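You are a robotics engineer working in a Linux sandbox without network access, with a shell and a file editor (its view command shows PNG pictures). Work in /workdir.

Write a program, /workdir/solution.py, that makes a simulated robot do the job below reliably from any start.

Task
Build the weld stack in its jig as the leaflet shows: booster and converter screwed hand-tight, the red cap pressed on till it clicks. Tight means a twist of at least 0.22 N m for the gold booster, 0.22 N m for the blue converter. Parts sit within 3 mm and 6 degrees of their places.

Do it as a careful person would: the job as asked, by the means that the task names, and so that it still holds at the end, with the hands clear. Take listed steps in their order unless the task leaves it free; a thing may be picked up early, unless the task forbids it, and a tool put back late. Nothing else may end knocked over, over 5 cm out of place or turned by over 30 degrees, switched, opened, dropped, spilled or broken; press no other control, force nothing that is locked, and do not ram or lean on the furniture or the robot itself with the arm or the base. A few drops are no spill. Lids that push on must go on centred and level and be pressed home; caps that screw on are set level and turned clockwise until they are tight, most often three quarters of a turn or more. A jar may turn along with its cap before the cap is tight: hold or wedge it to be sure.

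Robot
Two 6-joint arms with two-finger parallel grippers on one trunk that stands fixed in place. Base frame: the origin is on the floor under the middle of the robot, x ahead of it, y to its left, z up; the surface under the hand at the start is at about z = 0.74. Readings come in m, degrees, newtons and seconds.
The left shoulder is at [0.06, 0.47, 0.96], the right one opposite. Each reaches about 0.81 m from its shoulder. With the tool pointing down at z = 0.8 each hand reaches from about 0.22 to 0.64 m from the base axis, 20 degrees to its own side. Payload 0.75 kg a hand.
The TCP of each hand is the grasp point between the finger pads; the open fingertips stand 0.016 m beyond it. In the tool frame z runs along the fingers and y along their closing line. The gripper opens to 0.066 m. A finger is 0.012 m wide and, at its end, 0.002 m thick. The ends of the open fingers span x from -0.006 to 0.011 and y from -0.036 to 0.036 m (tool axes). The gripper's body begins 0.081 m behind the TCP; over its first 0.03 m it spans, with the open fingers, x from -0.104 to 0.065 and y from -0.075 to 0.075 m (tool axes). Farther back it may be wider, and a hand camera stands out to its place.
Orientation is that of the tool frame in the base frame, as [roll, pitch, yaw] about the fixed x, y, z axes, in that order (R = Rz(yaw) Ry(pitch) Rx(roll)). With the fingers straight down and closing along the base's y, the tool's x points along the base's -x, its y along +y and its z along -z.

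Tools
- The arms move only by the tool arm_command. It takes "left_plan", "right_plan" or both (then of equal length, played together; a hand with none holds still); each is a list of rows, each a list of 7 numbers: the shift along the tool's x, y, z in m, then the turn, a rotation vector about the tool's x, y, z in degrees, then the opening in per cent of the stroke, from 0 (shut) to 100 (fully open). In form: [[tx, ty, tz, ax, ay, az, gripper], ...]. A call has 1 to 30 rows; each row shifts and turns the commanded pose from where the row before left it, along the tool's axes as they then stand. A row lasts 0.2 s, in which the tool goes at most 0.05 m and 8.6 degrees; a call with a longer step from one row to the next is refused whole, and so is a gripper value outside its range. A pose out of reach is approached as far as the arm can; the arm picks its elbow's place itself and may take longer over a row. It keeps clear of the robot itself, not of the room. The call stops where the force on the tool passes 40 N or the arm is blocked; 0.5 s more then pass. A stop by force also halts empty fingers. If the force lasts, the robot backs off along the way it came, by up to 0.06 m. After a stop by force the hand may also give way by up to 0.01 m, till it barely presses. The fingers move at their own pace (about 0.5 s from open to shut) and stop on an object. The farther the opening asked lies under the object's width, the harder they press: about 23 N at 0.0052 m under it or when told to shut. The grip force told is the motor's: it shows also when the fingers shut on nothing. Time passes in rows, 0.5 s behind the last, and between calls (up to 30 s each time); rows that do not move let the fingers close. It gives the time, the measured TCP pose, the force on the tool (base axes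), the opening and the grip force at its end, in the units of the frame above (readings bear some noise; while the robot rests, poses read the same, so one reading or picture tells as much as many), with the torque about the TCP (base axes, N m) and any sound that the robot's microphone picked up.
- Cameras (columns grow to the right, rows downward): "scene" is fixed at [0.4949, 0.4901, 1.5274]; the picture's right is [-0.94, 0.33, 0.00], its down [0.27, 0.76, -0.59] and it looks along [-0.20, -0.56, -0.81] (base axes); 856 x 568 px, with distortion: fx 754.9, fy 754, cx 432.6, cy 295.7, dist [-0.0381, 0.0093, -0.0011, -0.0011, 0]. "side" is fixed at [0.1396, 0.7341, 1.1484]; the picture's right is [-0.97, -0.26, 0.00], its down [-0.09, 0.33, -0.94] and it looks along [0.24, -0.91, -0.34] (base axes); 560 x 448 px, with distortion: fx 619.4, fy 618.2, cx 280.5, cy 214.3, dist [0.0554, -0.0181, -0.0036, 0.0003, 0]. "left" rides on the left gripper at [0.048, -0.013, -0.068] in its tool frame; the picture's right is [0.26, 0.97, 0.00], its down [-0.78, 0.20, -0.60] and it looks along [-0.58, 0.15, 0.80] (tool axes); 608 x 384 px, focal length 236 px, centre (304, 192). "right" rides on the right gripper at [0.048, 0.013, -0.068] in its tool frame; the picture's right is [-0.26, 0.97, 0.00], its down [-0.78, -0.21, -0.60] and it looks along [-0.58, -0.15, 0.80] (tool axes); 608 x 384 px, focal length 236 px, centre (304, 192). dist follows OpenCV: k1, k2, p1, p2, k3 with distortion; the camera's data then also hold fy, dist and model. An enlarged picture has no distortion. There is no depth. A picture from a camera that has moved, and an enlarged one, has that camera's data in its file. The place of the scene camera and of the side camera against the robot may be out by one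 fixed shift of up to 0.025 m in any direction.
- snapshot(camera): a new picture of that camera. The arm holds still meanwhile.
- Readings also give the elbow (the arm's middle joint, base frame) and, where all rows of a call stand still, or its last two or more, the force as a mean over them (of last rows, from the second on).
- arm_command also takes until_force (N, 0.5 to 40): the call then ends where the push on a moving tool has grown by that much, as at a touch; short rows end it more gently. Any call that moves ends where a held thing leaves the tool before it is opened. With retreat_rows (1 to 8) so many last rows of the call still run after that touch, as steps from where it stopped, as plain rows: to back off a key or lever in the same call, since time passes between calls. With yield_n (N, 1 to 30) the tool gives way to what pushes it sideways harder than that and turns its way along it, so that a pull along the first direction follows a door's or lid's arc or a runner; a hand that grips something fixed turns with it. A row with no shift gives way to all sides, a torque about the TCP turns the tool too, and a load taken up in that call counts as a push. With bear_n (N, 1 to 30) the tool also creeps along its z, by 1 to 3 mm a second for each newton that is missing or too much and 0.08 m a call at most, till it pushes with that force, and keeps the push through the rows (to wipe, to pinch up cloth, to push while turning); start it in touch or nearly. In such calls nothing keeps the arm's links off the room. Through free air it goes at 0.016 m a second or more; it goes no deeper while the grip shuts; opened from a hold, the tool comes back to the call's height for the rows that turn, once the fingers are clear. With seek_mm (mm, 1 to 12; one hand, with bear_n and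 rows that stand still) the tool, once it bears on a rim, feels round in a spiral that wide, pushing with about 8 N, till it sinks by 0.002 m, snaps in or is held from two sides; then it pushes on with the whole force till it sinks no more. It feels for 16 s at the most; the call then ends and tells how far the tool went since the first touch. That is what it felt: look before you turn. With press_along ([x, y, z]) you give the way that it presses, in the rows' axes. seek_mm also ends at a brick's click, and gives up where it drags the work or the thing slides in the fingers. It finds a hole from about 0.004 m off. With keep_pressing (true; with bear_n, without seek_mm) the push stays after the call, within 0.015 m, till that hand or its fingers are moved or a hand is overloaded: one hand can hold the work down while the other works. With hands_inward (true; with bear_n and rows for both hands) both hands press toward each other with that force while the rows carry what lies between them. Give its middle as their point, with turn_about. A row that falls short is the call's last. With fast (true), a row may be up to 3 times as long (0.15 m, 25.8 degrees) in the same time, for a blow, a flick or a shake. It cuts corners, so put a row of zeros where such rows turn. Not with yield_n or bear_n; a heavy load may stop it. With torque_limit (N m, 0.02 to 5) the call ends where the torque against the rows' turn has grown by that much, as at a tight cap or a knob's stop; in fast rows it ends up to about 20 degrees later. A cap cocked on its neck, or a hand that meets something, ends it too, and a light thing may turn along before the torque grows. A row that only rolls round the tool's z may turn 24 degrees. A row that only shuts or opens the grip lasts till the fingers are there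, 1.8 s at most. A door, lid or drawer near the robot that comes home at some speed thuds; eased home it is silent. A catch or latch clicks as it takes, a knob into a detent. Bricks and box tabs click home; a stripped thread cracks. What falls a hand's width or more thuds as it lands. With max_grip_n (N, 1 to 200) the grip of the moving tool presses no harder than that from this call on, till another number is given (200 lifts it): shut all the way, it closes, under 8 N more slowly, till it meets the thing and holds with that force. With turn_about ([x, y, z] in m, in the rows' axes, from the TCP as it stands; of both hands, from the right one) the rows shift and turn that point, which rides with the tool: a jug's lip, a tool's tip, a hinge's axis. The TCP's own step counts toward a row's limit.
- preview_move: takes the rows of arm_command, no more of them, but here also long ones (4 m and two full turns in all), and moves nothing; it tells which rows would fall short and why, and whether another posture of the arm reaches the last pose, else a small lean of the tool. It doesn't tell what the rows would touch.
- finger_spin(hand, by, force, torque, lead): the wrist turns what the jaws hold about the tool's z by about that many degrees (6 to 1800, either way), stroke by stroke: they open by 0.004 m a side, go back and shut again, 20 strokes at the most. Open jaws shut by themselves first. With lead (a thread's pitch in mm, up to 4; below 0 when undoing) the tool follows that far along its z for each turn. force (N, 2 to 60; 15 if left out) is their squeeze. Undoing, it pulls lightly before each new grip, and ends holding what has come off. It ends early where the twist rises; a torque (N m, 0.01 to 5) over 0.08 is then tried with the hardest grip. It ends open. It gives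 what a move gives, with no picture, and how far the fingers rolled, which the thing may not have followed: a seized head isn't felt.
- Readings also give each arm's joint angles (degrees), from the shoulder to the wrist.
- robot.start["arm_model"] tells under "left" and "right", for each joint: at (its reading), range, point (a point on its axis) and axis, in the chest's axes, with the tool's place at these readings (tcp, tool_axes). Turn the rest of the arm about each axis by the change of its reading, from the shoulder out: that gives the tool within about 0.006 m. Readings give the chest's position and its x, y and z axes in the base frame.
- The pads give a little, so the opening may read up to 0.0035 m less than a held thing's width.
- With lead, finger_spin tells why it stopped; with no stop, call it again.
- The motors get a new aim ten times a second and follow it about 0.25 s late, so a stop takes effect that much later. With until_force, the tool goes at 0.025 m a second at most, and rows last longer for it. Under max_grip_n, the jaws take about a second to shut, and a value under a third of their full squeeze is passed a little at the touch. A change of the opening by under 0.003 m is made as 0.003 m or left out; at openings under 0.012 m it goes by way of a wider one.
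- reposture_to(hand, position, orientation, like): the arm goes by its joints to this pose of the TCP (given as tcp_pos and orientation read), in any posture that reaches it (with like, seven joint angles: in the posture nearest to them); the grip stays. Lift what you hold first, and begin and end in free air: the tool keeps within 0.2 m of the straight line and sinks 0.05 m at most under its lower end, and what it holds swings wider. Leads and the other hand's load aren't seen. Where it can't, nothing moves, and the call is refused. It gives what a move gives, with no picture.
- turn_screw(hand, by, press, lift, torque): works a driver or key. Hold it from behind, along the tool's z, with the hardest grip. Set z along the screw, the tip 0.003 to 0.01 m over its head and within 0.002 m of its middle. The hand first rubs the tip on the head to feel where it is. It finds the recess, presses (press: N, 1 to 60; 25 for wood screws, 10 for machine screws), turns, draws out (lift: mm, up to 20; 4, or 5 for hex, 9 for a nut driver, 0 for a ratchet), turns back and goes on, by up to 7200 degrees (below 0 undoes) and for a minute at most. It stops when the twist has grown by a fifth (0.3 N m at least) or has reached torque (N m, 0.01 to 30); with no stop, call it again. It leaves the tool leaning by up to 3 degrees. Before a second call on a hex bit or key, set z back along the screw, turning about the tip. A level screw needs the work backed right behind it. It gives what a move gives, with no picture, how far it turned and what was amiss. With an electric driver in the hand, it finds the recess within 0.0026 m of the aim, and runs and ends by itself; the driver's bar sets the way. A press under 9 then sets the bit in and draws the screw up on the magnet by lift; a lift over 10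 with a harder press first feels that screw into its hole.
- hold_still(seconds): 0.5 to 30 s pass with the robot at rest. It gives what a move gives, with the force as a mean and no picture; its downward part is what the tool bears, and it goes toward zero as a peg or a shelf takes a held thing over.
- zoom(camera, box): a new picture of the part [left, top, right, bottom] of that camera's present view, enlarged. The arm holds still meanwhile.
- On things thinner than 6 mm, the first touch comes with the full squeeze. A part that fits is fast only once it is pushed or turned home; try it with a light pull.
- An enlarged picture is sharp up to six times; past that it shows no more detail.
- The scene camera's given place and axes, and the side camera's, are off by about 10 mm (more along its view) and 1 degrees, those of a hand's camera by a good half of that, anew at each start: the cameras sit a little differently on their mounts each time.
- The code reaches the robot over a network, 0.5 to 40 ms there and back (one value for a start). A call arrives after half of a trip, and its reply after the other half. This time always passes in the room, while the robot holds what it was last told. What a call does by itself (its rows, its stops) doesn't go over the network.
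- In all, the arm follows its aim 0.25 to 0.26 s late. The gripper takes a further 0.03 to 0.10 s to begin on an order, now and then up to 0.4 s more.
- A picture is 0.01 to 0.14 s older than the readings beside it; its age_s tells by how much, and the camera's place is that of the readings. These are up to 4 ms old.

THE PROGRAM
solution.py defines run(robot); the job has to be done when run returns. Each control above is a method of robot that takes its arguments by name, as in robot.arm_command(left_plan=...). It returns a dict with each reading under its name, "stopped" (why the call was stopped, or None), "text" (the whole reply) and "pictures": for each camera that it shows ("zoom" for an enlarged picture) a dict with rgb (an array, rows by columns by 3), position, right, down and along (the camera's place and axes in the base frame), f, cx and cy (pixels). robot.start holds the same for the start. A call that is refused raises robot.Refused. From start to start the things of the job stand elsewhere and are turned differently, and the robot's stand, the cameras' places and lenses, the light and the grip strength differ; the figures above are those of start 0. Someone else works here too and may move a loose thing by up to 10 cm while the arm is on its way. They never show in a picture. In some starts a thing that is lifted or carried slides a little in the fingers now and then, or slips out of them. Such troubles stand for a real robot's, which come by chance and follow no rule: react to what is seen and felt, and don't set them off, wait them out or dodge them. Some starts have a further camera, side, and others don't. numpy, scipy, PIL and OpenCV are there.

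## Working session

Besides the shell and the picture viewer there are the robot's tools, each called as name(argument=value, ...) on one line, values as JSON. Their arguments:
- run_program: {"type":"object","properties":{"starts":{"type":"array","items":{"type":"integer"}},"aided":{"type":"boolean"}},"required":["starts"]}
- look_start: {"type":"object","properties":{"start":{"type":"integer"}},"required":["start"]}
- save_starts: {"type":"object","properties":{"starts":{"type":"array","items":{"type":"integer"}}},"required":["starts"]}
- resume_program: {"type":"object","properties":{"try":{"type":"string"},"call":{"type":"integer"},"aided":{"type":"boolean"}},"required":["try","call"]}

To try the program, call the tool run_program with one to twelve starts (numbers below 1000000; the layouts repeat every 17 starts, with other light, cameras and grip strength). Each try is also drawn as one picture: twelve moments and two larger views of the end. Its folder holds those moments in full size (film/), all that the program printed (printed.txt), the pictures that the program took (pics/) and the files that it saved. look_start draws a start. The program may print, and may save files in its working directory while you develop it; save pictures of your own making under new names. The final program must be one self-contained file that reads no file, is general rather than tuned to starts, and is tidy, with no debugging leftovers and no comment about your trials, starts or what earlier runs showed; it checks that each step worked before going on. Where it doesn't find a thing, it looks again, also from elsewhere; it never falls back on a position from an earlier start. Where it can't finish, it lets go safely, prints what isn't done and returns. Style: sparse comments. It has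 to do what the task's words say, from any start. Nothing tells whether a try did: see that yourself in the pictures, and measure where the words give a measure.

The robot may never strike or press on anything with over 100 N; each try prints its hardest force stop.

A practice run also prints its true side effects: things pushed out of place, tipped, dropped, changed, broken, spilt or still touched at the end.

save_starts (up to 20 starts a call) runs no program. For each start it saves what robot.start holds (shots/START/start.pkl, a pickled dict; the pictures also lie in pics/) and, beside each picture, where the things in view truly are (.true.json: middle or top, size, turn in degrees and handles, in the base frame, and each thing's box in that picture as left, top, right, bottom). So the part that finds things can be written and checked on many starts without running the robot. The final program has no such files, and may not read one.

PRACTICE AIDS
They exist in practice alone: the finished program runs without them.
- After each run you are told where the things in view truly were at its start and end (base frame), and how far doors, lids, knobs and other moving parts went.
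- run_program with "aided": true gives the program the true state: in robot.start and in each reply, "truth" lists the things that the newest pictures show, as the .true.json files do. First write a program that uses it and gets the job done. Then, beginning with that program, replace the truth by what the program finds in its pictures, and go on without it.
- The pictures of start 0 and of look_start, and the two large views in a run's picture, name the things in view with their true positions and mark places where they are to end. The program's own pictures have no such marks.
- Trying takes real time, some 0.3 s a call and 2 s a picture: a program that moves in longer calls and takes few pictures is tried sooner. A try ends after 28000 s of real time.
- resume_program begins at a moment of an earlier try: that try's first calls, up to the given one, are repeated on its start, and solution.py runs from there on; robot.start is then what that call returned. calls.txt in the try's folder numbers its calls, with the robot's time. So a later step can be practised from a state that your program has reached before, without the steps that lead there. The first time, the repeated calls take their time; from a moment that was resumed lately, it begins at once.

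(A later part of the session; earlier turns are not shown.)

```bash
cd /workdir && sed -n 1,520p solution.py
```

```text
"""Builds the weld stack in its jig: horn, washer, booster, ring, washer, converter, cap.

The arms are calibrated against the jig, which also fixes the frame used throughout.
Things are found by colour and measured by fitting their edges. One hand works while the
other one's camera watches from the side.
"""
import copy
import functools
import itertools

import cv2
import numpy as np
from scipy.linalg import block_diag
from scipy.optimize import least_squares
from scipy.spatial import ConvexHull
from scipy.spatial.transform import Rotation

MM = 0.001
DEG = np.pi / 180
TABLE = 0.74
UP = np.array([0.0, 0.0, 1.0])
norm = np.linalg.norm


class Trouble(Exception):
    """A step went wrong and may be tried again."""


# ---------------------------------------------------------------- poses

def rot_y(a):
    c, s = np.cos(a), np.sin(a)
    return np.array([[c, 0, s], [0, 1, 0], [-s, 0, c]])


def rot_z(a):
    c, s = np.cos(a), np.sin(a)
    return np.array([[c, -s, 0], [s, c, 0], [0, 0, 1]])


def rot(vector):
    return cv2.Rodrigues(np.array(vector, float))[0]


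def pose(R=np.eye(3), p=(0, 0, 0)):
    T = np.eye(4)
    T[:3, :3], T[:3, 3] = R, p
    return T


def inv(T):
    return pose(T[:3, :3].T, -T[:3, :3].T @ T[:3, 3])


def expm(x):
    return pose(rot(x[3:]), x[:3])


def logm(T):
    return np.concatenate([T[:3, 3], Rotation.from_matrix(T[:3, :3]).as_rotvec()])


def moved(T, shift):
    return pose(T[:3, :3], T[:3, 3] + shift)


def apply(T, points):
    return points @ T[:3, :3].T + T[:3, 3]


def unit(v):
    return v / (norm(v, axis=-1, keepdims=True) + 1e-12)


def heading(v):
    return np.arctan2(v[1], v[0])


def angle(a, b):
    return np.arctan2(norm(np.cross(a, b)), a @ b)


def leaning(azimuth, tilt):
    """Tool axes with the fingers tilted from straight down towards azimuth, camera beneath."""
    return rot_z(azimuth) @ rot_y(np.pi - tilt)


def spread(mm, degrees, R=np.eye(3)):
    """Covariance of a pose with axes R, from its deviations along and about the outer axes."""
    sd = np.concatenate([np.broadcast_to(mm, 3) * MM, np.broadcast_to(degrees, 3) * DEG])
    turn = block_diag(R, R)
    return turn.T @ np.diag(sd ** 2) @ turn


# ---------------------------------------------------------------- shapes

class Profile:
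    """A solid given by a closed outline in mm that runs from the bottom outwards and up."""

    def __init__(self, outline, at=(0, 0), faint=()):
        self.outline = np.array(outline, float) * MM
        self.at = np.array([*at, 0]) * MM
        self.faint = faint
        self.sides = list(zip(self.outline, np.roll(self.outline, -1, 0)))
        half = np.broadcast_to(self.outline[:, :-1].max(0), 2)
        self.box = np.array([[*-half, self.outline[:, -1].min()], [*half, self.outline[:, -1].max()]])

    def blocks(self, start, way, length):
        start = start - self.at
        ends = (self.box[:, None] - start) / np.where(abs(way) < 1e-9, 1e-9, way)
        near = np.maximum(ends.min(0).max(1), 1.2 * MM)
        far = np.minimum(ends.max(0).min(1), length)
        hit = far > near
        steps = near[hit, None] + (far - near)[hit, None] * np.linspace(0.02, 0.99, 28) ** 1.4
        points = start[hit, None] + way[hit, None] * steps[..., None]
        inside = np.zeros(steps.shape, bool)
        z = points[..., 2]
        for a, b in self.sides:
            if a[-1] != b[-1]:
                section = a + ((z - a[-1]) / (b[-1] - a[-1]))[..., None] * (b - a)
                inside ^= ((a[-1] > z) != (b[-1] > z)) & self.within(points, section)
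        hit[hit] = inside.any(1)
        return hit


class Lathe(Profile):
    """Outline of (radius, z)."""

    @staticmethod
    def within(points, section):
        return np.hypot(points[..., 0], points[..., 1]) < section[..., 0]

    def edges(self, eye):
        eye = eye - self.at
        turn = np.arange(48) * 2 * np.pi / 48
        ring = np.stack([np.cos(turn), np.sin(turn), 0 * turn], 1)
        along = np.linspace(0.08, 0.92, 12)[:, None]
        normals = [unit(np.array([b[1] - a[1], a[0] - b[0]])) for a, b in self.sides]
        for i, ((r, z), (r2, z2)) in enumerate(self.sides):
            if r > 0 and i not in self.faint:
                points = ring * r + UP * z
                facing = [((ring * n[0] + UP * n[1]) * (eye - points)).sum(1) > 0
                          for n in (normals[i - 1], normals[i])]
                shown = facing[0] | facing[1]
                yield points[shown] + self.at, ring[shown] @ rot_z(np.pi / 2).T
            if r == r2 and z2 - z > 3 * MM and r < norm(eye[:2]):
                for side in (1, -1):
                    out = rot_z(heading(eye) + side * np.arccos(r / norm(eye[:2])))[:, 0]
                    yield out * r + UP * (z + along * (z2 - z)) + self.at, np.tile(UP, (12, 1))


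class Block(Profile):
    """Outline of (half length, half width, z)."""

    @staticmethod
    def within(points, section):
        return (abs(points[..., :2]) < section[..., :2]).all(-1)

    def edges(self, eye):
        axes = np.eye(3)

        def shown(point, *faces):
            for i, k, side in faces:
                a, b = self.sides[i]
                if (eye - point) @ (axes[k] * side * (b[2] - a[2]) + UP * (a[k] - b[k])) > 0:
                    return True
            return False

        across, along = np.linspace(-0.88, 0.88, 16)[:, None], np.linspace(0.15, 0.85, 6)[:, None]
        for i, (a, b) in enumerate(self.sides):
            if a[0] == 0:
                continue
            for k, side in itertools.product((0, 1), (1, -1)):
                middle = axes[k] * side * a[k] + UP * a[2]
                if i not in self.faint and shown(middle, (i - 1, k, side), (i, k, side)):
                    yield middle + across * axes[1 - k] * a[1 - k], np.tile(axes[1 - k], (16, 1))
            for corner in itertools.product((1, -1), (1, -1), (1,)):
                if abs(b[2] - a[2]) > 4 * MM and shown(a * corner, (i, 0, corner[0]), (i, 1, corner[1])):
                    yield (a + along * (b - a)) * corner, np.tile(unit((b - a) * corner), (6, 1))


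class Wire:
    """Straight edges between pairs of points in mm."""

    def __init__(self, pairs):
        self.pairs = np.array(pairs, float) * MM

    def edges(self, eye):
        for a, b in self.pairs:
            yield a + np.linspace(0.06, 0.94, 24)[:, None] * (b - a), np.tile(unit(b - a), (24, 1))

    def blocks(self, start, way, length):
        return np.zeros(len(start), bool)


class Hull:
    """A convex piece of the hand, from sections (z, x from, x to, y from, y to) in mm."""

    def __init__(self, *sections):
        rings = np.array([[(x0, y0, z), (x1, y0, z), (x1, y1, z), (x0, y1, z)]
                          for z, x0, x1, y0, y1 in sections], float) * MM
        self.planes = ConvexHull(rings.reshape(-1, 3)).equations
        pairs = [(ring[k - 1], ring[k]) for ring in rings[[0, -1]] for k in range(4)]
        pairs += [pair for a, b in zip(rings, rings[1:]) for pair in zip(a, b)]
        points = [np.linspace(a, b, 2 + int(norm(b - a) / (8 * MM - 0.15 * a[2]))) for a, b in pairs]
        self.points = np.unique(np.vstack(points).round(5), axis=0)

    def blocks(self, start, way, length):
        depth = start @ self.planes[:, :3].T + self.planes[:, 3] - 0.7 * MM
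        rate = way @ self.planes[:, :3].T
        cross = -depth / np.where(abs(rate) < 1e-9, 1e-9, rate)
        near = np.where(rate < 0, cross, 0).max(1)
        far = np.where(rate >= 0, cross, np.inf).min(1)
        return np.maximum(near, 0) < np.minimum(far, length)


# ---------------------------------------------------------------- the things

class Thing:
    """Its pose is in the jig-fixed base frame or, while a hand holds it, in that tool's frame."""

    def __init__(self, name, solids, bounds=(), colour=None, rests=(pose(),), turn=0):
        self.name, self.solids, self.colour, self.rests, self.turn = name, solids, colour, rests, turn
        self.bounds = np.array(bounds, float) * MM
        self.height = max((b[-1] for b in self.bounds), default=0)
        self.radius = max((np.hypot(b[0], b[1]) + b[2] for b in self.bounds), default=0)
        self.size = np.hypot(self.radius, self.height / 2)
        self.pose = self.hand = self.taken_at = None
        self.pegged = False

    def at(self, T):
        other = copy.copy(self)
        other.pose = T
        return other

    def middle(self, T=None):
        return apply(self.pose if T is None else T, UP * self.height / 2)

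    def upright(self):
        return self.pose[2, 2] > 0.99

    def alike(self, T):
        """The poses in which it looks as it does at T."""
        return [T @ pose(rot_z(turn * DEG)) for turn in range(0, 360, self.turn or 10)]

    def skin(self):
        """Points on its bounds (half length, half width, rounding, z from, z to), in its own frame."""
        turn = np.arange(12) * np.pi / 6 + 0.01
        ring = np.stack([np.cos(turn), np.sin(turn)], 1)
        return np.array([(*xy, z) for hx, hy, r, *zs in self.bounds for z in zs
                         for xy in np.sign(ring) * (hx, hy) + ring * r])

    def distance(self, points):
        local = apply(inv(self.pose), points)[:, None]
        half, rounding, low, high = self.bounds[:, :2], *self.bounds[:, 2:].T
        off = abs(local[..., :2]) - half
        flat = norm(np.maximum(off, 0), axis=2) + np.minimum(off.max(2), 0) - rounding
        tall = np.maximum(low - local[..., 2], local[..., 2] - high)
        outside = np.hypot(np.maximum(flat, 0), np.maximum(tall, 0))
        return (outside + np.minimum(np.maximum(flat, tall), 0)).min(1)


def lying(tilt, height, roll=0):
    return pose(rot_y(tilt * DEG) @ rot_z(roll * DEG), UP * height * MM)


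def make_things():
    jig = Thing("jig", [
        Block([(0, 0, 0.7), (68, 45, 0.7), (68, 45, 8.7), (67, 44, 9.7), (0, 0, 9.7)], faint=(2, 3)),
        Block([(28.5, 13.5, 9.7), (44.05, 28.05, 9.7), (44.05, 28.05, 29.6), (28.5, 13.5, 29.6)]),
        *[Lathe([(0, 9.7), (4.75, 10.8), (4.25, 11.8), (0, 11.7)], at, faint=(2,))
          for at in itertools.product((58, -58), (33, -33))]],
        [(68, 45, 0, 0, 12), (44, 28, 0, 10, 30)], "blue", turn=180)
    horn = Thing("horn", [
        Block([(0, 0, 0), (27.85, 12.85, 0), (27.85, 12.85, 31), (28, 21, 38.8), (28, 21, 63),
               (27, 20, 64), (0, 0, 64)], faint=(2,)),
        Lathe([(0, 64), (3.85, 64), (3.85, 75.8), (2.85, 76.8), (0, 76.8)])],
        [(28, 13, 0, 0, 35), (28, 21, 0, 35, 64), (0, 0, 4, 64, 77)], "grey",
        (pose(), lying(78.1, 12.6, 90), lying(90, 28)), turn=180)
    booster = Thing("booster", [
        Lathe([(0, 10), (3.9, 10), (3.9, 0), (14.8, 0), (14.8, 27), (22.7, 27), (22.7, 32.7), (16.7, 32.7),
               (16.7, 62.5), (15.3, 63.9), (3.8, 63.9), (3.8, 75.6), (2.6, 76.8), (0, 76.8)], faint=(1,))],
        [(0, 0, 15, 0, 27), (0, 0, 23, 27, 33), (0, 0, 17, 33, 64), (0, 0, 4, 64, 77)], "gold",
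        (lying(101.8, 28.5), pose()))
    converter = Thing("converter", [
        Lathe([(0, 10), (3.9, 10), (3.9, 0), (14.9, 0), (14.9, 13.6), (18.9, 13.6), (20.75, 15.5),
               (20.75, 62.5), (19.25, 64), (4.75, 64), (4.75, 74.2), (0, 74.2)], faint=(1,))],
        [(0, 0, 15, 0, 14), (0, 0, 21, 14, 64), (0, 0, 5, 64, 74)], "blue", (lying(90, 20.7), pose()))
    ring = Thing("ring", [Lathe([(17.5, 0), (26.8, 0), (26.8, 13.7), (17.5, 13.7)])],
                 [(0, 0, 27, 0, 14)], "dark", (pose(), lying(90, 26.8)))
    cap = Thing("cap", [Lathe([(0, 10), (4.9, 10), (4.9, 0), (8.9, 0), (8.9, 15), (8, 15.9), (0, 15.9)], faint=(1,))],
                [(0, 0, 9, 0, 16)], "red", (pose(), lying(90, 8.9), lying(180, 15.9)))
    washers = [Thing(f"{which} washer", [Lathe([(4.35, 0), (14.6, 0), (14.6, 1.8), (4.35, 1.8)])],
                     [(0, 0, 15, 0, 2)], "copper") for which in ("first", "second")]
    holder = Thing("holder", [Block([(0, 0, 0), (55, 28, 0), (55, 28, 5), (0, 0, 5)])],
                   [(55, 28, 0, 0, 5), (29, 0, 7, 5, 22)], "pink", turn=180)
    leaflet = Thing("leaflet", [], [(100, 215, 0, 0, 330)])
    return jig, horn, booster, converter, ring, cap, washers, holder, leaflet


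# ---------------------------------------------------------------- pictures

MAT = np.array([84, 125, 111], np.float32)


class View:
    """A picture, the pose of its camera with that pose's covariance, and the hands as they stood."""

    def __init__(self, picture, camera, doubt, arms, owner=None):
        rgb = np.ascontiguousarray(picture["rgb"], np.uint8)
        self.f = picture["f"]
        self.centre = np.array([picture["cx"], picture["cy"]]) - 0.5
        if np.any(picture.get("dist")):
            lens, ideal = (np.array([[self.f, 0, self.centre[0]], [0, fy, self.centre[1]], [0, 0, 1]])
                           for fy in (picture.get("fy", self.f), self.f))
            rgb = cv2.undistort(rgb, lens, np.array(picture["dist"], float), None, ideal)
        self.image = cv2.GaussianBlur(rgb.astype(np.float32), (0, 0), 0.8)
        self.size = np.array(rgb.shape[1::-1])
        self.camera, self.doubt = camera, doubt
        self.tools = {arm.name: arm.tool() for arm in arms}
        self.hands = [(hull, inv(camera) @ arm.tool() @ T) for arm in arms for hull, T in arm.pieces()
                      if hull is FINGER or arm is not owner]
        self.masks, self.grain = None, None

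    def pixel(self, local):
        return local[..., :2] / np.maximum(local[..., 2:], 1e-4) * self.f + self.centre

    def project(self, points):
        return self.pixel(apply(inv(self.camera), points))

    def scale(self, point):
        """Pixels per metre there."""
        return self.f / max(apply(inv(self.camera), point)[2], 0.01)

    def place(self, thing):
        return self.tools[thing.hand] @ thing.pose if thing.hand else thing.pose

    def shows(self, uv):
        return ((uv > 4) & (uv < self.size - 5)).all(-1)

    def lookup(self, image, uv):
        at = np.clip(np.round(uv).astype(int), 0, self.size - 1)
        return image[at[..., 1], at[..., 0]]

    def mask(self, colour):
        """Pixels of that colour, with the light evened out by the green mat."""
        if self.masks is None:
            hue, sat, val = cv2.split(cv2.cvtColor(self.image / 255, cv2.COLOR_RGB2HSV))
            green = (hue > 120) & (hue < 185) & (sat > 0.2) & (val > 0.15)
            gain = MAT / np.median(self.image[green], 0) if green.mean() > 0.03 else 1
            hue, sat, val = cv2.split(cv2.cvtColor(self.image * gain / 255, cv2.COLOR_RGB2HSV))
            mat = (hue > 135) & (hue < 182) & (sat > 0.22) & (sat < 0.55)
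            self.masks = dict(
                mat=mat,
                blue=(hue > 195) & (hue < 240) & (sat > 0.45),
                gold=(hue > 35) & (hue < 70) & (sat > 0.45),
                copper=(hue > 12) & (hue < 31) & (sat > 0.35),
                red=((hue < 14) | (hue > 348)) & (sat > 0.42) & (val > 0.25),
                pink=((hue < 8) | (hue > 295)) & (sat > 0.1) & (sat < 0.45) & (val > 0.3),
                grey=~mat & (sat < 0.3) & (hue > 100) & (hue < 300) & (val > 0.27) | (sat < 0.08) & (val > 0.4),
                dark=~mat & (sat < 0.3) & (val < 0.48),
                paper=(sat < 0.2) & (val > 0.58),
                glare=self.image.max(2) > 245)
        return self.masks[colour]

    def agreement(self, trace, span):
        """How well the traced edges meet edges of their direction, for each shift up to span."""
        if self.grain is None:
            soft = cv2.GaussianBlur(self.image, (0, 0), 2)
            gx, gy = (cv2.Sobel(soft, cv2.CV_32F, *d) / 8 for d in ((1, 0), (0, 1)))
            xx, xy, yy = (gx * gx).sum(2), (gx * gy).sum(2), (gy * gy).sum(2)
            self.grain = np.stack([xx - yy, 2 * xy]) / (xx + yy + 9)
        a, b = np.pad(self.grain, ((0, 0), (span, span), (span, span)))
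        n = 2 * span + 1
        score = np.zeros((n, n), np.float32)
        for (u, v), (nx, ny) in zip(np.round(trace.uv).astype(int).tolist(), trace.normal.tolist()):
            score += a[v:v + n, u:u + n] * (nx * nx - ny * ny) + b[v:v + n, u:u + n] * (2 * nx * ny)
        return score / (len(trace.uv) + 10)


class Trace:
    """The visible edge points of a thing at T (in the camera's frame) and the picture's edges near them."""

    def __init__(self, view, thing, T, blockers, reach):
        self.view = view
        eye = inv(T)[:3, 3]
        edges = [edge for solid in thing.solids for edge in solid.edges(eye)]
        points, tangents = (np.vstack(column) for column in zip(*edges))
        local = apply(T, points)
        keep = (local[:, 2] > 0.01) & view.shows(view.pixel(local))
        for solid, S in [(solid, T) for solid in thing.solids] + blockers:
            back = inv(S)
            start = apply(back, local[keep])
            keep[keep] = ~solid.blocks(start, unit(back[:3, 3] - start), norm(local[keep], axis=1))
        self.share = keep.mean()
        self.points, self.uv = points[keep], view.pixel(local[keep])
        tangent = unit(view.pixel(local[keep] + tangents[keep] @ T[:3, :3].T * 1e-4) - self.uv)
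        self.normal = tangent[:, ::-1] * (1, -1)
        self.offsets = self.strength = np.zeros((len(self.uv), 1))
        if len(self.uv) and reach:
            self.find_edges(tangent, int(np.ceil(reach)) + 2)

    def find_edges(self, tangent, reach):
        steps = np.arange(-reach, reach + 1.0)
        line = self.uv[:, None] + self.normal[:, None] * steps[:, None]
        profile = np.mean([cv2.remap(self.view.image, (line + tangent[:, None] * k).astype(np.float32), None,
                                     cv2.INTER_LINEAR, borderMode=cv2.BORDER_REPLICATE)
                           for k in (-2.5, 0, 2.5)], 0)
        slope = norm(profile[:, 2:] - profile[:, :-2], axis=2) / 2
        a, b, c = slope[:, :-2], slope[:, 1:-1], slope[:, 2:]
        peaks = np.where((b >= a) & (b > c), b, 0)
        offsets = steps[2:-2] + (a - c) / np.minimum(2 * (a - 2 * b + c), -1e-6)
        best = np.argsort(-peaks, 1)[:, :4]
        self.offsets = np.take_along_axis(offsets, best, 1)
        peaks = np.take_along_axis(peaks, best, 1)
        self.strength = peaks ** 2 / (peaks ** 2 + 16)

    def linearise(self, T):
        """How far the points have moved along their normals, and the slopes by camera and by thing."""
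        local = apply(T, self.points)
        depth = np.maximum(local[:, 2:], 1e-3)
        slope = np.hstack([self.normal, -(self.normal * local[:, :2]).sum(1, keepdims=True) / depth])
        slope *= self.view.f / depth
        own = slope @ T[:3, :3]
        gone = ((self.view.pixel(local) - self.uv) * self.normal).sum(1)
        return gone, -np.hstack([slope, np.cross(local, slope)]), np.hstack([own, np.cross(self.points, own)])

    def pull(self, gone, sigma):
        off = self.offsets - gone[:, None]
        weight = self.strength * np.exp(-0.5 * np.minimum((off / sigma) ** 2, 80))
        total = weight.sum(1)
        return (weight * off).sum(1) / (total + 1e-12), total / (total + 0.15)


class Fit:
    """Shifts cameras and things, within their covariances, till model edges lie on picture edges."""

    def __init__(self, views, doubts, others=()):
        self.views, self.things, self.others = views, list(doubts), others
        self.prior = np.linalg.inv(block_diag(*[view.doubt for view in views], *doubts.values()))
        self.moves = {item: np.eye(4) for item in views + self.things}
        self.traces, self.found, self.information = {}, {}, self.prior

    def camera(self, view):
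        return view.camera @ self.moves[view]

    def pose(self, thing):
        return thing.pose @ self.moves[thing]

    def seen(self, view, thing):
        return inv(self.camera(view)) @ view.place(thing) @ self.moves.get(thing, np.eye(4))

    def trace(self, reach):
        for view, thing in itertools.product(self.views, self.things):
            blockers = [(solid, self.seen(view, other)) for other in [*self.things, *self.others]
                        if other is not thing for solid in other.solids]
            hands = view.hands if len(thing.bounds) else []
            self.traces[view, thing] = Trace(view, thing, self.seen(view, thing), blockers + hands, reach)

    def step(self, sigma, shift=None):
        items = list(self.moves)
        H = self.prior.copy()
        b = -self.prior @ np.concatenate([logm(move) for move in self.moves.values()])
        for (view, thing), trace in self.traces.items():
            gone, *slopes = trace.linearise(self.seen(view, thing))
            pull, weight = trace.pull(gone, sigma) if shift is None else (trace.normal @ shift - gone, gone * 0 + 1)
            self.found[view, thing] = weight
            J = np.hstack(slopes)
            rows = np.concatenate([6 * items.index(item) + np.arange(6) for item in (view, thing)])
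            H[np.ix_(rows, rows)] += J.T @ (J * weight[:, None]) / (2 * sigma) ** 2
            b[rows] += J.T @ (weight * pull) / (2 * sigma) ** 2
        for item, change in zip(items, np.linalg.solve(H, b).reshape(-1, 6)):
            self.moves[item] = self.moves[item] @ expm(change)
        self.information = H

    def solve(self, reach=8, finest=0.8):
        sigma = reach / 2
        while True:
            self.trace(max(2.5 * sigma, 3))
            for _ in range(5):
                self.step(sigma)
            if sigma <= finest:
                return self
            sigma = max(0.55 * sigma, finest)

    def quality(self, thing=None, view=None):
        """The share of edge points that met an edge."""
        weights = np.concatenate([w for (v, t), w in self.found.items() if thing in (t, None) and view in (v, None)])
        return weights.sum() / (len(weights) + 8)

    def merit(self):
        """For comparing poses: edges met count for it; edges missed and shifts of the cameras count against it."""
        shifts = {view: logm(self.moves[view]) for view in self.views}
        strain = sum(shift @ np.linalg.solve(view.doubt, shift) for view, shift in shifts.items())
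        return sum((1.5 * weights - 0.5).sum() for weights in self.found.values()) - 0.2 * strain

    def covariance(self, item):
        k = 6 * list(self.moves).index(item)
        return np.linalg.inv(self.information)[k:k + 6, k:k + 6]


def locate(view, guesses, span, others=(), tries=3):
    """The best fit among guesses (thing, covariance), each tried up to span pixels away."""
    starts = []
    for thing, doubt in guesses:
        fit = Fit([view], {thing: doubt}, others)
        fit.trace(0)
        score = view.agreement(fit.traces[view, thing], int(span))
        for _ in range(1 + tries // len(guesses)):
            v, u = np.unravel_index(score.argmax(), score.shape)
            starts.append((score[v, u], fit, np.array([u, v]) - int(span)))
            cv2.circle(score, (int(u), int(v)), 8, -9, -1)
    fits = []
    for _, fit, shift in sorted(starts, key=lambda start: -start[0])[:tries]:
        fit = copy.copy(fit)
        fit.moves, fit.traces, fit.found = dict(fit.moves), dict(fit.traces), {}
        for _ in range(3):
            fit.step(5, shift)
        fits.append(fit.solve(12))
    return max(fits, key=Fit.quality)
```

```bash
cd /workdir && sed -n 520,1000p solution.py
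```

```text
    return max(fits, key=Fit.quality)


# ---------------------------------------------------------------- one arm

UPPER_ARM, FOREARM, WRIST_TO_TCP = np.hypot(0.3, 0.05955), 0.3, 0.1997
ELBOW_BEND = np.arctan2(0.05955, 0.3)
LOWEST = np.array([-170, -95, 26, -165, -100, -168]) * DEG
HIGHEST = np.array([170, 66, 160, 165, 120, 168]) * DEG
STROKE = 66 * MM
FINGER = Hull((16, -1.7, 8.7, 0, 1.7), (-15, -12.5, 14.5, 2.9, 15.2), (-32, -17, 19, 4.5, 22),
              (-52, -22, 24, 6, 26), (-76, -13, 15, 6, 28))
RAIL = Hull((-75, -25, 28, -75, 75), (-101, -25, 28, -75, 75))
HOUSING = Hull((-90, -108, -55, -24, 24), (-140, -108, -25, -24, 24))
CAMERA = Hull((-60, 40, 67, -13, 13), (-92, 28, 67, -13, 13))
WRIST = Hull((-101, -26, 26, -30, 30), (-225, -26, 26, -30, 30))


def fingertips(opening):
    """The finger edges that the hand's own camera sees."""
    edges = np.array([[(8.7, 0.05, 16.1), (-1.65, -0.05, 15.8)], [(-1.65, -0.05, 15.8), (-12.5, 2.9, -15)],
                      [(8.1, 1.6, 16.3), (14.5, 15.2, -15)]]) + (0, opening / MM / 2, 0)
    return Thing("fingertips", [Wire(edges * (1, side, 1)) for side in (1, -1)])


class Arm:
    """Joint angles q are as read. The calibration holds joint offsets, camera seat and base shift.

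    The trim is what the calibration is still out by at the present place of work.
    """

    def __init__(self, robot, name):
        self.robot, self.name = robot, name
        self.side = 1 if name == "right" else -1
        self.shoulder = np.array([0.06, -0.47 * self.side, 0.96])
        self.calibration, self.trim = np.zeros(15), np.zeros(3)
        self.aim, self.grip, self.weight, self.droop, self.heard = None, 100, 0, np.zeros(6), ""
        self.read(robot.start)
        picture = robot.start["pictures"][name]
        self.mount = inv(self.reading) @ camera_pose(picture)
        self.lens = picture["f"], np.array([picture["cx"], picture["cy"]]), np.array(picture["rgb"].shape[1::-1])

    def chain(self, q):
        """The tool's pose, the joints' axes and a point on each."""
        q = q * (self.side, 1, 1, self.side, 1, self.side)
        waist = rot_z(q[0])
        elbow = self.shoulder + (waist @ rot_y(q[1] + ELBOW_BEND))[:, 2] * UPPER_ARM
        forearm = waist @ rot_y(q[1] + q[2]) @ rot_z(q[3])
        wrist = elbow + forearm[:, 2] * FOREARM
        hand = forearm @ rot_y(q[4]) @ rot_z(q[5])
        axes = np.array([UP * self.side, waist[:, 1], waist[:, 1], forearm[:, 2] * self.side, forearm[:, 1],
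                         hand[:, 2] * self.side])
        points = np.array([self.shoulder, self.shoulder, elbow, wrist, wrist, wrist])
        return pose(hand, wrist + hand[:, 2] * WRIST_TO_TCP), axes, points

    def jacobian(self, q):
        T, axes, points = self.chain(q)
        return np.vstack([np.cross(axes, T[:3, 3] - points).T, axes.T])

    def tool(self, q=None):
        q = self.q if q is None else q
        return moved(self.chain(q + self.calibration[:6])[0], self.calibration[12:] + self.trim)

    def seat(self):
        return self.mount @ expm(self.calibration[6:12])

    def camera(self, q=None):
        return self.tool(q) @ self.seat()

    def pieces(self, opening=None):
        half = (self.opening if opening is None else opening) / 2
        fingers = [(FINGER, pose(np.diag([1, side, 1]), (0, side * half, 0))) for side in (1, -1)]
        camera = CAMERA, pose(p=(0, 13 * MM * self.side, 0))
        return fingers + [camera] + [(hull, np.eye(4)) for hull in (RAIL, HOUSING, WRIST)]

    def joints(self, T, near=None):
        """The readings at which the tool truly stands at T, or None."""
        wrist = T[:3, 3] - T[:3, 2] * WRIST_TO_TCP - self.calibration[12:] - self.trim - self.shoulder
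        cos = (wrist @ wrist - UPPER_ARM ** 2 - FOREARM ** 2) / (2 * UPPER_ARM * FOREARM)
        if abs(cos) > 1:
            return None
        bend, waist = np.arccos(cos), heading(wrist)
        lift = angle(UP, wrist) - np.arctan2(FOREARM * np.sin(bend), UPPER_ARM + FOREARM * cos)
        M = (rot_z(waist) @ rot_y(lift + bend)).T @ T[:3, :3]
        options = [np.array([waist * self.side, lift - ELBOW_BEND, bend + ELBOW_BEND,
                             self.side * np.arctan2(k * M[1, 2], k * M[0, 2]), k * angle(UP, M[:, 2]),
                             self.side * np.arctan2(k * M[2, 1], -k * M[2, 0])]) - self.calibration[:6]
                   for k in (1, -1)]
        if near is None:
            options = [q for q in options if (q > LOWEST).all() and (q < HIGHEST).all()]
            return min(options, key=lambda q: abs(q[3]) + 0.3 * abs(q[5]), default=None)
        q = min(options, key=lambda q: norm(q - near))
        return q if (q > LOWEST - 4 * DEG).all() and (q < HIGHEST + 4 * DEG).all() and norm(q - near) < 2 else None

    def read(self, reply):
        def get(key):
            return np.array(reply[f"{self.name}_{key}"], float)

        self.reading = pose(Rotation.from_euler("xyz", get("orientation"), degrees=True).as_matrix(), get("tcp_pos"))
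        self.opening, self.torque = float(get("opening")), get("wrist_torque")
        self.heard += str(reply.get("heard", ""))
        self.force = get("mean force" if f"{self.name}_mean force" in reply else "force")
        q = get("joint angles")[[0, 1, 3, 4, 5, 6]] * DEG
        T = self.chain(q)[0]
        error = np.concatenate([self.reading[:3, 3] - T[:3, 3], logm(self.reading @ inv(T))[3:]])
        weight = np.repeat([10.0, 1.0], 3)
        J = self.jacobian(q) * weight[:, None]
        self.q = q + np.linalg.solve(J.T @ J + np.eye(6), J.T @ (error * weight))
        return reply

    def slack(self, q):
        """The command's lead over a resting joint: its middle from gravity, its half width from friction."""
        T, axes, points = self.chain(q)
        elbow, wrist, tcp = (np.cross(p - points, axes)[:, 2] for p in (points[2], points[3], T[:3, 3]))
        sag = -(elbow * (0, 1.35, 0, 0, 0, 0) + wrist * (0, 2.2, 1.45, 0, 0, 0) + tcp * (0, 0, 0, 2.5, 1.25, 0)
                + tcp * (0, 0.23, 0.15, 0.55, 0.2, 0) * self.weight)
        band = np.array([0.12, 0.43 + 0.46 * abs(sag[1]), 0.34, 0.16, 0.26, 0.16])
        return sag * DEG + self.droop, band * DEG

    def lead(self, q, start=None, state=None):
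        """The command that takes each joint through its dead band to q, and where in the band it ends."""
        sag, band = self.slack(q)
        if start is None:
            start, state = self.q, self.state()
        way = np.clip((q - start) / (0.1 * DEG), -1, 1)
        state = np.where(state * np.sign(way) > 1, state, state + abs(way) * (np.sign(way) - state))
        return q + sag + band * state, state

    def state(self):
        if self.aim is None:
            return np.zeros(6)
        sag, band = self.slack(self.q)
        return np.clip((self.aim_joints() - self.q - sag) / band, -1.3, 1.3)

    def aim_joints(self):
        q = self.q
        for _ in range(4):
            T = self.chain(q)[0]
            error = np.concatenate([self.aim[:3, 3] - T[:3, 3], logm(self.aim @ inv(T))[3:]])
            J = self.jacobian(q)
            q = q + np.linalg.solve(J.T @ J + 1e-5 * np.eye(6), J.T @ error)
        return q

    def command(self, q, halvings=3):
        """Sets the command anew, moving by the joints; a way that is refused is taken in halves."""
        T = self.chain(q)[0]
        try:
            reply = self.robot.reposture_to(
                hand=self.name, position=T[:3, 3].tolist(), like=np.insert(q / DEG, 2, 0).tolist(),
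                orientation=Rotation.from_matrix(T[:3, :3]).as_euler("xyz", degrees=True).tolist())
        except self.robot.Refused as refusal:
            if not halvings:
                raise Trouble(f"the {self.name} arm can't move there: {refusal}")
            self.command((self.q + q) / 2, halvings - 1)
            return self.command(q, halvings - 1)
        self.aim = None
        if self.read(reply)["stopped"]:
            raise Trouble(f"the {self.name} arm was stopped: {reply['stopped']}")
        self.aim = T

    def may_stall(self, q):
        """Stretched out, the shoulder can only be raised a little at a time."""
        wrist = self.chain(self.q)[2][3]
        return norm((wrist - self.shoulder)[:2]) > 0.51 and q[1] < self.q[1] - 5 * DEG

    def jump(self, q):
        far = abs(q - self.q) > 3 * DEG
        self.command(self.lead(q)[0])
        self.droop -= np.clip(np.where(far, self.q - q, 0), -DEG, DEG) * (0, 0.5, 0.2, 0, 0.1, 0)

    def play(self, aims, **options):
        """Runs the command through these poses, a row each. Returns the last reply."""
        if self.aim is None:
            self.command(self.lead(self.q)[0])
        rows = []
        for aim in aims:
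            step = logm(inv(self.aim) @ aim)
            for left in range(1 + int(max(norm(step[:3]) / 0.04, norm(step[3:]) / (8 * DEG))), 0, -1):
                step = logm(inv(self.aim) @ aim) / left
                row = np.concatenate([step[:3].round(4), (step[3:] / DEG).round(2)])
                self.aim = self.aim @ expm(np.concatenate([row[:3], row[3:] * DEG]))
                rows.append([*row.tolist(), float(self.grip)])
        for k in range(0, len(rows), 30):
            reply = self.read(self.robot.arm_command(**{f"{self.name}_plan": rows[k:k + 30]}, **options))
            if reply["stopped"]:
                self.aim = None
                break
        return reply

    def follow(self, poses, **options):
        """Takes the tool through these true poses, making up for sag and friction."""
        aims, q, state = [], self.q, self.state()
        for T in poses:
            start, q = q, self.joints(T, q)
            if q is None:
                raise Trouble(f"out of the {self.name} arm's reach")
            command, state = self.lead(q, start, state)
            aims.append(self.chain(command)[0])
        return self.play(aims, **options)

    def shift(self, by, step=8 * MM):
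        start, count = self.tool(), 1 + int(norm(by) / step)
        self.follow([moved(start, by * (k + 1) / count) for k in range(count)])

    def nudge(self, by, rows=1, **options):
        """Shifts the command without turning it, which the joints follow most evenly."""
        if self.aim is None:
            raise Trouble(f"the {self.name} arm was stopped")
        return self.play([moved(self.aim, by)] * rows, **options)

    def easy_way(self):
        """The way down on which waist, shoulder and elbow all keep turning one way."""
        _, axes, points = self.chain(self.q)
        waist, shoulder, elbow = unit(np.cross(axes[:3], points[3] - points[:3]))
        return unit(1.3 * shoulder + elbow + 0.25 * waist)

    def reach(self, T):
        for _ in range(3):
            self.follow([T])
            miss = logm(inv(T) @ self.tool())
            if norm(miss[:3]) < 2 * MM and norm(miss[3:]) < 0.5 * DEG:
                break

    def glide(self, goal, point, way, finest=0.5 * MM):
        """Takes this point of the tool along way to the goal. Returns by how much it is off at the end.

        It is steered only as far as shoulder and elbow needn't turn back, and goes slowly at the end,
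        so that the joints creep and don't jerk.
        """
        start = self.tool()
        self.follow([moved(start, way * k * MM) for k in (1, 2, 3, 3)])
        free = self.force
        for _ in range(40):
            off = goal - apply(self.tool(), point)
            along = off @ way
            if along < 0.6 * finest or (free - self.force) @ way > 7:
                break
            step = np.clip(along / 5, finest, 4 * MM)
            aside = 0.7 * (off - way * along)
            sideways = rot_z(heading(self.tool()[:3, 3] - self.shoulder))[:, 1]
            sideways = sideways * (sideways @ aside)
            rates = np.linalg.inv(self.jacobian(self.q))[1:3, :3]
            against = min((-(rates @ (aside - sideways)) / (rates @ way * step)).max(), 4)
            self.nudge(way * step + sideways + (aside - sideways) / max(against, 1), 5 if along < 8 * MM else 3)
        return off

    def sink(self, depth, limit):
        """Goes straight down by depth, or till the push from below has grown by limit."""
        start, free = self.tool()[2, 3], self.force[2]
        for _ in range(int(depth / MM) + 15):
            gone = start - self.tool()[2, 3]
            if gone > depth or self.force[2] - free > limit:
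                break
            self.nudge(-UP * (0.7 if gone < 3 * MM else 1.5) * MM, 4)

    def bear_down(self, limit):
        """Presses ever harder, keeping the tool over its place, till a snap is heard or the limit is reached."""
        start, self.heard = self.tool(), ""
        for _ in range(45):
            snapped = "snap" in self.heard or "click" in self.heard
            drift = (self.tool() - start)[:3, 3] * (1, 1, 0)
            if self.force[2] > limit or norm(drift) > 6 * MM:
                break
            if self.nudge(-UP * 2.5 * MM - drift, 4)["stopped"] or snapped:
                break
        self.relax()
        return snapped

    def relax(self):
        """Puts the command in the middle of the dead bands, where the arm doesn't creep."""
        self.play([self.chain(self.q + self.slack(self.q)[0])[0]])

    def set_opening(self, width):
        self.grip = np.clip(width / STROKE * 100, 0, 100)
        for again in range(4):
            if self.aim is None:
                self.command(self.lead(self.q)[0])
            before = self.opening
            self.nudge(0, 2)
            if abs(self.opening - width) < 1.5 * MM or (again and abs(self.opening - before) < 0.3 * MM):
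                break


def camera_pose(picture):
    axes = np.array([picture["right"], picture["down"], picture["along"]]).T
    return pose(Rotation.from_matrix(axes).as_matrix(), picture["position"])


# ---------------------------------------------------------------- the work place

PLATFORM_FRONT, PLATFORM_TOP = 0.195, 0.838
LEAFLET_LEAN = 30 * DEG
CELL = 3 * MM
GRID = np.stack(np.meshgrid(np.arange(0.15, 0.8, CELL), np.arange(-0.62, 0.62, CELL), indexing="ij"), -1)
FIXED = spread(0.01, 0.01)
OUTLOOKS = (0, 0), (-0.03, 0.1), (0.14, 0.08), (0.05, -0.06)
ON_TABLE = (25, 25, 0.2), (0.2, 0.2, 25)
ASKEW = (25, 25, 8), (10, 10, 25)


def disc_mean(image, outer, inner=0):
    n = int(outer / CELL) + 1
    radius = np.hypot(*np.ogrid[-n:n + 1, -n:n + 1]) * CELL
    kernel = ((radius <= outer) & (radius >= inner)).astype(np.float32)
    return cv2.filter2D(image.astype(np.float32), -1, kernel / kernel.sum())


class Cell:
    """Both arms, the cameras and what is known of the things."""

    def __init__(self, robot):
        self.robot = robot
        self.arms = [Arm(robot, "right"), Arm(robot, "left")]
        (self.jig, self.horn, self.booster, self.converter, self.ring, self.cap, self.washers, self.holder,
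         self.leaflet) = make_things()
        self.things = [self.jig, self.holder, self.horn, self.booster, self.converter, self.ring, self.cap,
                       *self.washers]
        self.built = []
        self.floor = TABLE + 0.09
        self.scene = camera_pose(robot.start["pictures"]["scene"])
        self.sightings, self.overview, self.top = [], [], None

    def other(self, arm):
        return self.arms[arm is self.arms[0]]

    def nearest(self, point):
        return sorted(self.arms, key=lambda arm: norm((point - arm.shoulder)[:2]))

    def known(self, *without):
        return [thing for thing in self.things if thing.pose is not None and thing not in without]

    def held(self, arm):
        return [thing for thing in self.things if thing.hand == arm.name]

    # ------------------------------------------------------------ keeping clear

    def body(self, arm, q, opening=None):
        """Points on the hand and the forearm, and the room that each needs."""
        points = np.vstack([apply(T, hull.points) for hull, T in arm.pieces(opening)])
        room = np.clip((10 * MM - points[:, 2]) * 0.08, 0, 8 * MM)
        _, _, (*_, elbow, wrist, _, _) = arm.chain(q)
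        return (np.vstack([apply(arm.tool(q), points), np.linspace(elbow, wrist, 6)]),
                np.append(room, np.full(6, 45 * MM)))

    def clearance(self, arm, q, opening=None, ignore=(), load=(), alone=False):
        """The gap between this arm, with the load's points (tool frame), and everything else."""
        points, room = self.body(arm, q, opening)
        if len(load):
            points, room = np.vstack([points, apply(arm.tool(q), load)]), np.append(room, np.zeros(len(load)))
        gaps = [points[:, 2] - self.floor,
                np.maximum(points[:, 0] - PLATFORM_FRONT, points[:, 2] - PLATFORM_TOP) - 5 * MM]
        if self.leaflet.pose is not None:
            gaps.append(self.leaflet.distance(points) - 5 * MM)
        gap = (np.min(gaps, 0) - room).min()
        for thing in self.known(*ignore):
            if not thing.hand:
                near = norm(points - thing.middle(), axis=1) - thing.size - room < gap
                if near.any():
                    gap = min(gap, (thing.distance(points[near]) - room[near]).min())
        if not alone:
            others, their_room = self.body(self.other(arm), self.other(arm).q)
            apart = norm(points[::3, None] - others[::3], axis=2) - room[::3, None] - their_room[::3]
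            gap = min(gap, apart.min() - 20 * MM)
        return gap

    def load(self, arm):
        return np.vstack([apply(thing.pose, thing.skin()) for thing in self.held(arm)] + [np.zeros((0, 3))])

    def travel(self, arm, goal):
        """Moves by the joints, over whatever is in the way, and gently if the hand holds something."""
        if goal is None:
            raise Trouble(f"out of the {arm.name} arm's reach")
        load = self.load(arm)

        def gap(q):
            return self.clearance(arm, q, load=load)

        def length(a, b):
            return abs((b - a) * (0.7, 0.7, 0.5, 0.2, 0.25, 0.1)).sum()

        def points(route, spacing):
            for a, b in zip(route, route[1:]):
                yield from np.linspace(a, b, 2 + int(length(a, b) / spacing))[1:]

        def spare(q):
            return gap(q) - min(22 * MM, *(end + 0.1 * length(q, at) for at, end in ends))

        ends = [(q, gap(q) - 3 * MM) for q in (arm.q, goal)]
        raised = np.array([0, -DEG, 0, 0, 0, 0])
        lifts = sorted(itertools.product((0, 7, 16, 30), repeat=2), key=sum)
        stations = [[], [arm.joints(self.parking(arm))]]
        for least, via, (first, last) in itertools.product((0, -12 * MM), stations, lifts):
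            up, over = [arm.q + raised * first] * bool(first), [goal + raised * last] * bool(last)
            route = [arm.q, *up, *via, *over, goal]
            if all(q[1] > LOWEST[1] for q in route) and all(spare(q) > least for q in points(route, 0.025)):
                for a, b in zip(route, route[1:]):
                    for q in list(points([a, b], 0.05))[:-1]:
                        if len(load) or arm.may_stall(b):
                            arm.jump(q)
                    arm.jump(b)
                return
        raise Trouble(f"no free way for the {arm.name} arm")

    # ------------------------------------------------------------ looking

    def shoot(self, arm, target=None, half=None):
        """A picture of that hand's camera, enlarged to half this size around the target if one is given."""
        reply = self.robot.hold_still(seconds=0.5)
        for each in self.arms:
            each.read(reply)
        if target is None:
            picture = self.robot.snapshot(camera=arm.name)["pictures"][arm.name]
        else:
            f, centre, size = arm.lens
            local = apply(inv(arm.camera()), target)
            span = size / size[1] * np.clip(f * half / max(local[2], 0.03), size[1] / 12, size[1] / 2)
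            middle = np.clip(local[:2] / max(local[2], 0.03) * f + centre, span, size - span)
            box = np.concatenate([middle - span, middle + span]).round().astype(int)
            picture = self.robot.zoom(camera=arm.name, box=box.tolist())["pictures"]["zoom"]
        return View(picture, arm.camera(), spread(0.7, 0.15), self.arms, arm)

    def vantage(self, arm, target, distance, swing, tilt, roll=0):
        """Joints for a look at the target, as near as can be to this distance and these angles (degrees)."""
        sight = arm.seat() @ pose(p=unit(np.array([0, -0.5, 1])))
        changes = itertools.product((0, 8, -8, 16, -16, 26), (0, 12, -12, 25, -25), (0, 0.04, 0.08, 0.13))
        for lean, turn, back in sorted(changes, key=lambda c: abs(c[0]) + 0.6 * abs(c[1]) + 200 * c[2]):
            azimuth = heading(target - arm.shoulder) + (swing + turn) * DEG * arm.side
            R = leaning(azimuth, (tilt + lean) * DEG) @ rot_z(roll * DEG * arm.side)
            eye = arm.seat()[:3, 3]
            q = arm.joints(pose(R, target - R @ (eye + (sight[:3, 3] - eye) * (distance + back))))
            if q is not None and self.clearance(arm, q) > 20 * MM:
                return q
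        raise Trouble(f"the {arm.name} hand can't get a view")

    def look(self, arm, target, half, *where):
        self.travel(arm, self.vantage(arm, target, *where))
        return self.shoot(arm, target, half)

    @staticmethod
    def parking(arm, aside=0.0, ahead=0.0):
        """High up on its own side, looking over the table."""
        R = leaning(arm.side * 58 * DEG, 27 * DEG) @ rot_z(arm.side * 40 * DEG)
        return pose(R, (0.13 + ahead, -arm.side * (0.2 + aside), 1.25))

    def park(self, arm, *where):
        arm.trim = np.zeros(3)
        if norm(arm.tool()[:3, 3] - self.parking(arm, *where)[:3, 3]) > 0.03:
            self.travel(arm, arm.joints(self.parking(arm, *where)))

    # ------------------------------------------------------------ calibration

    def calibrate(self):
        for arm in self.arms:
            arm.set_opening(STROKE)
            self.park(arm)
        for arm in self.arms:
            self.sight_fingers(arm)
        self.find_jig()
        for arm in self.arms:
            self.park(self.other(arm))
            seen = 0
            for where in ((0.28, 15, 30), (0.24, -45, 25), (0.22, 0, 15, 60), (0.22, 50, 22), (0.25, 10, 55),
                          (0.22, -10, 15, -60), (0.3, 25, 40, -30), (0.26, -25, 45, 30)):
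                view = self.look(arm, self.jig.middle(), 0.085 if seen > 1 else 0.11, *where)
                seen += self.sight_jig(arm, self.fit_jig(view, self.jig.pose, seen < 3))
            self.park(arm)
            seen += self.sight_jig(arm, self.fit_jig(self.shoot(arm, self.jig.middle(), 0.085), self.jig.pose, False))
            if seen < 6:
                raise Trouble(f"the {arm.name} camera doesn't see the jig well enough")

    @staticmethod
    def fit_fingers(view, tips):
        """Tries the camera all round its given place, till the fingers' edges lie on the outline of what is darkest."""
        light = view.image.max(2)
        dark = (light < 1.7 * np.percentile(light, 10)).astype(np.uint8)
        dark = cv2.morphologyEx(dark, cv2.MORPH_OPEN, np.ones((5, 5)))
        off = sum(cv2.distanceTransform(side, cv2.DIST_L2, 3) for side in (dark, 1 - dark))
        T = inv(view.camera) @ tips.pose
        points = apply(T, Trace(view, tips, T, [], 0).points)
        shifts = np.array(list(itertools.product(np.arange(-21, 22, 1.5), repeat=3))) * MM
        uv = view.pixel(points - shifts[:, None])
```

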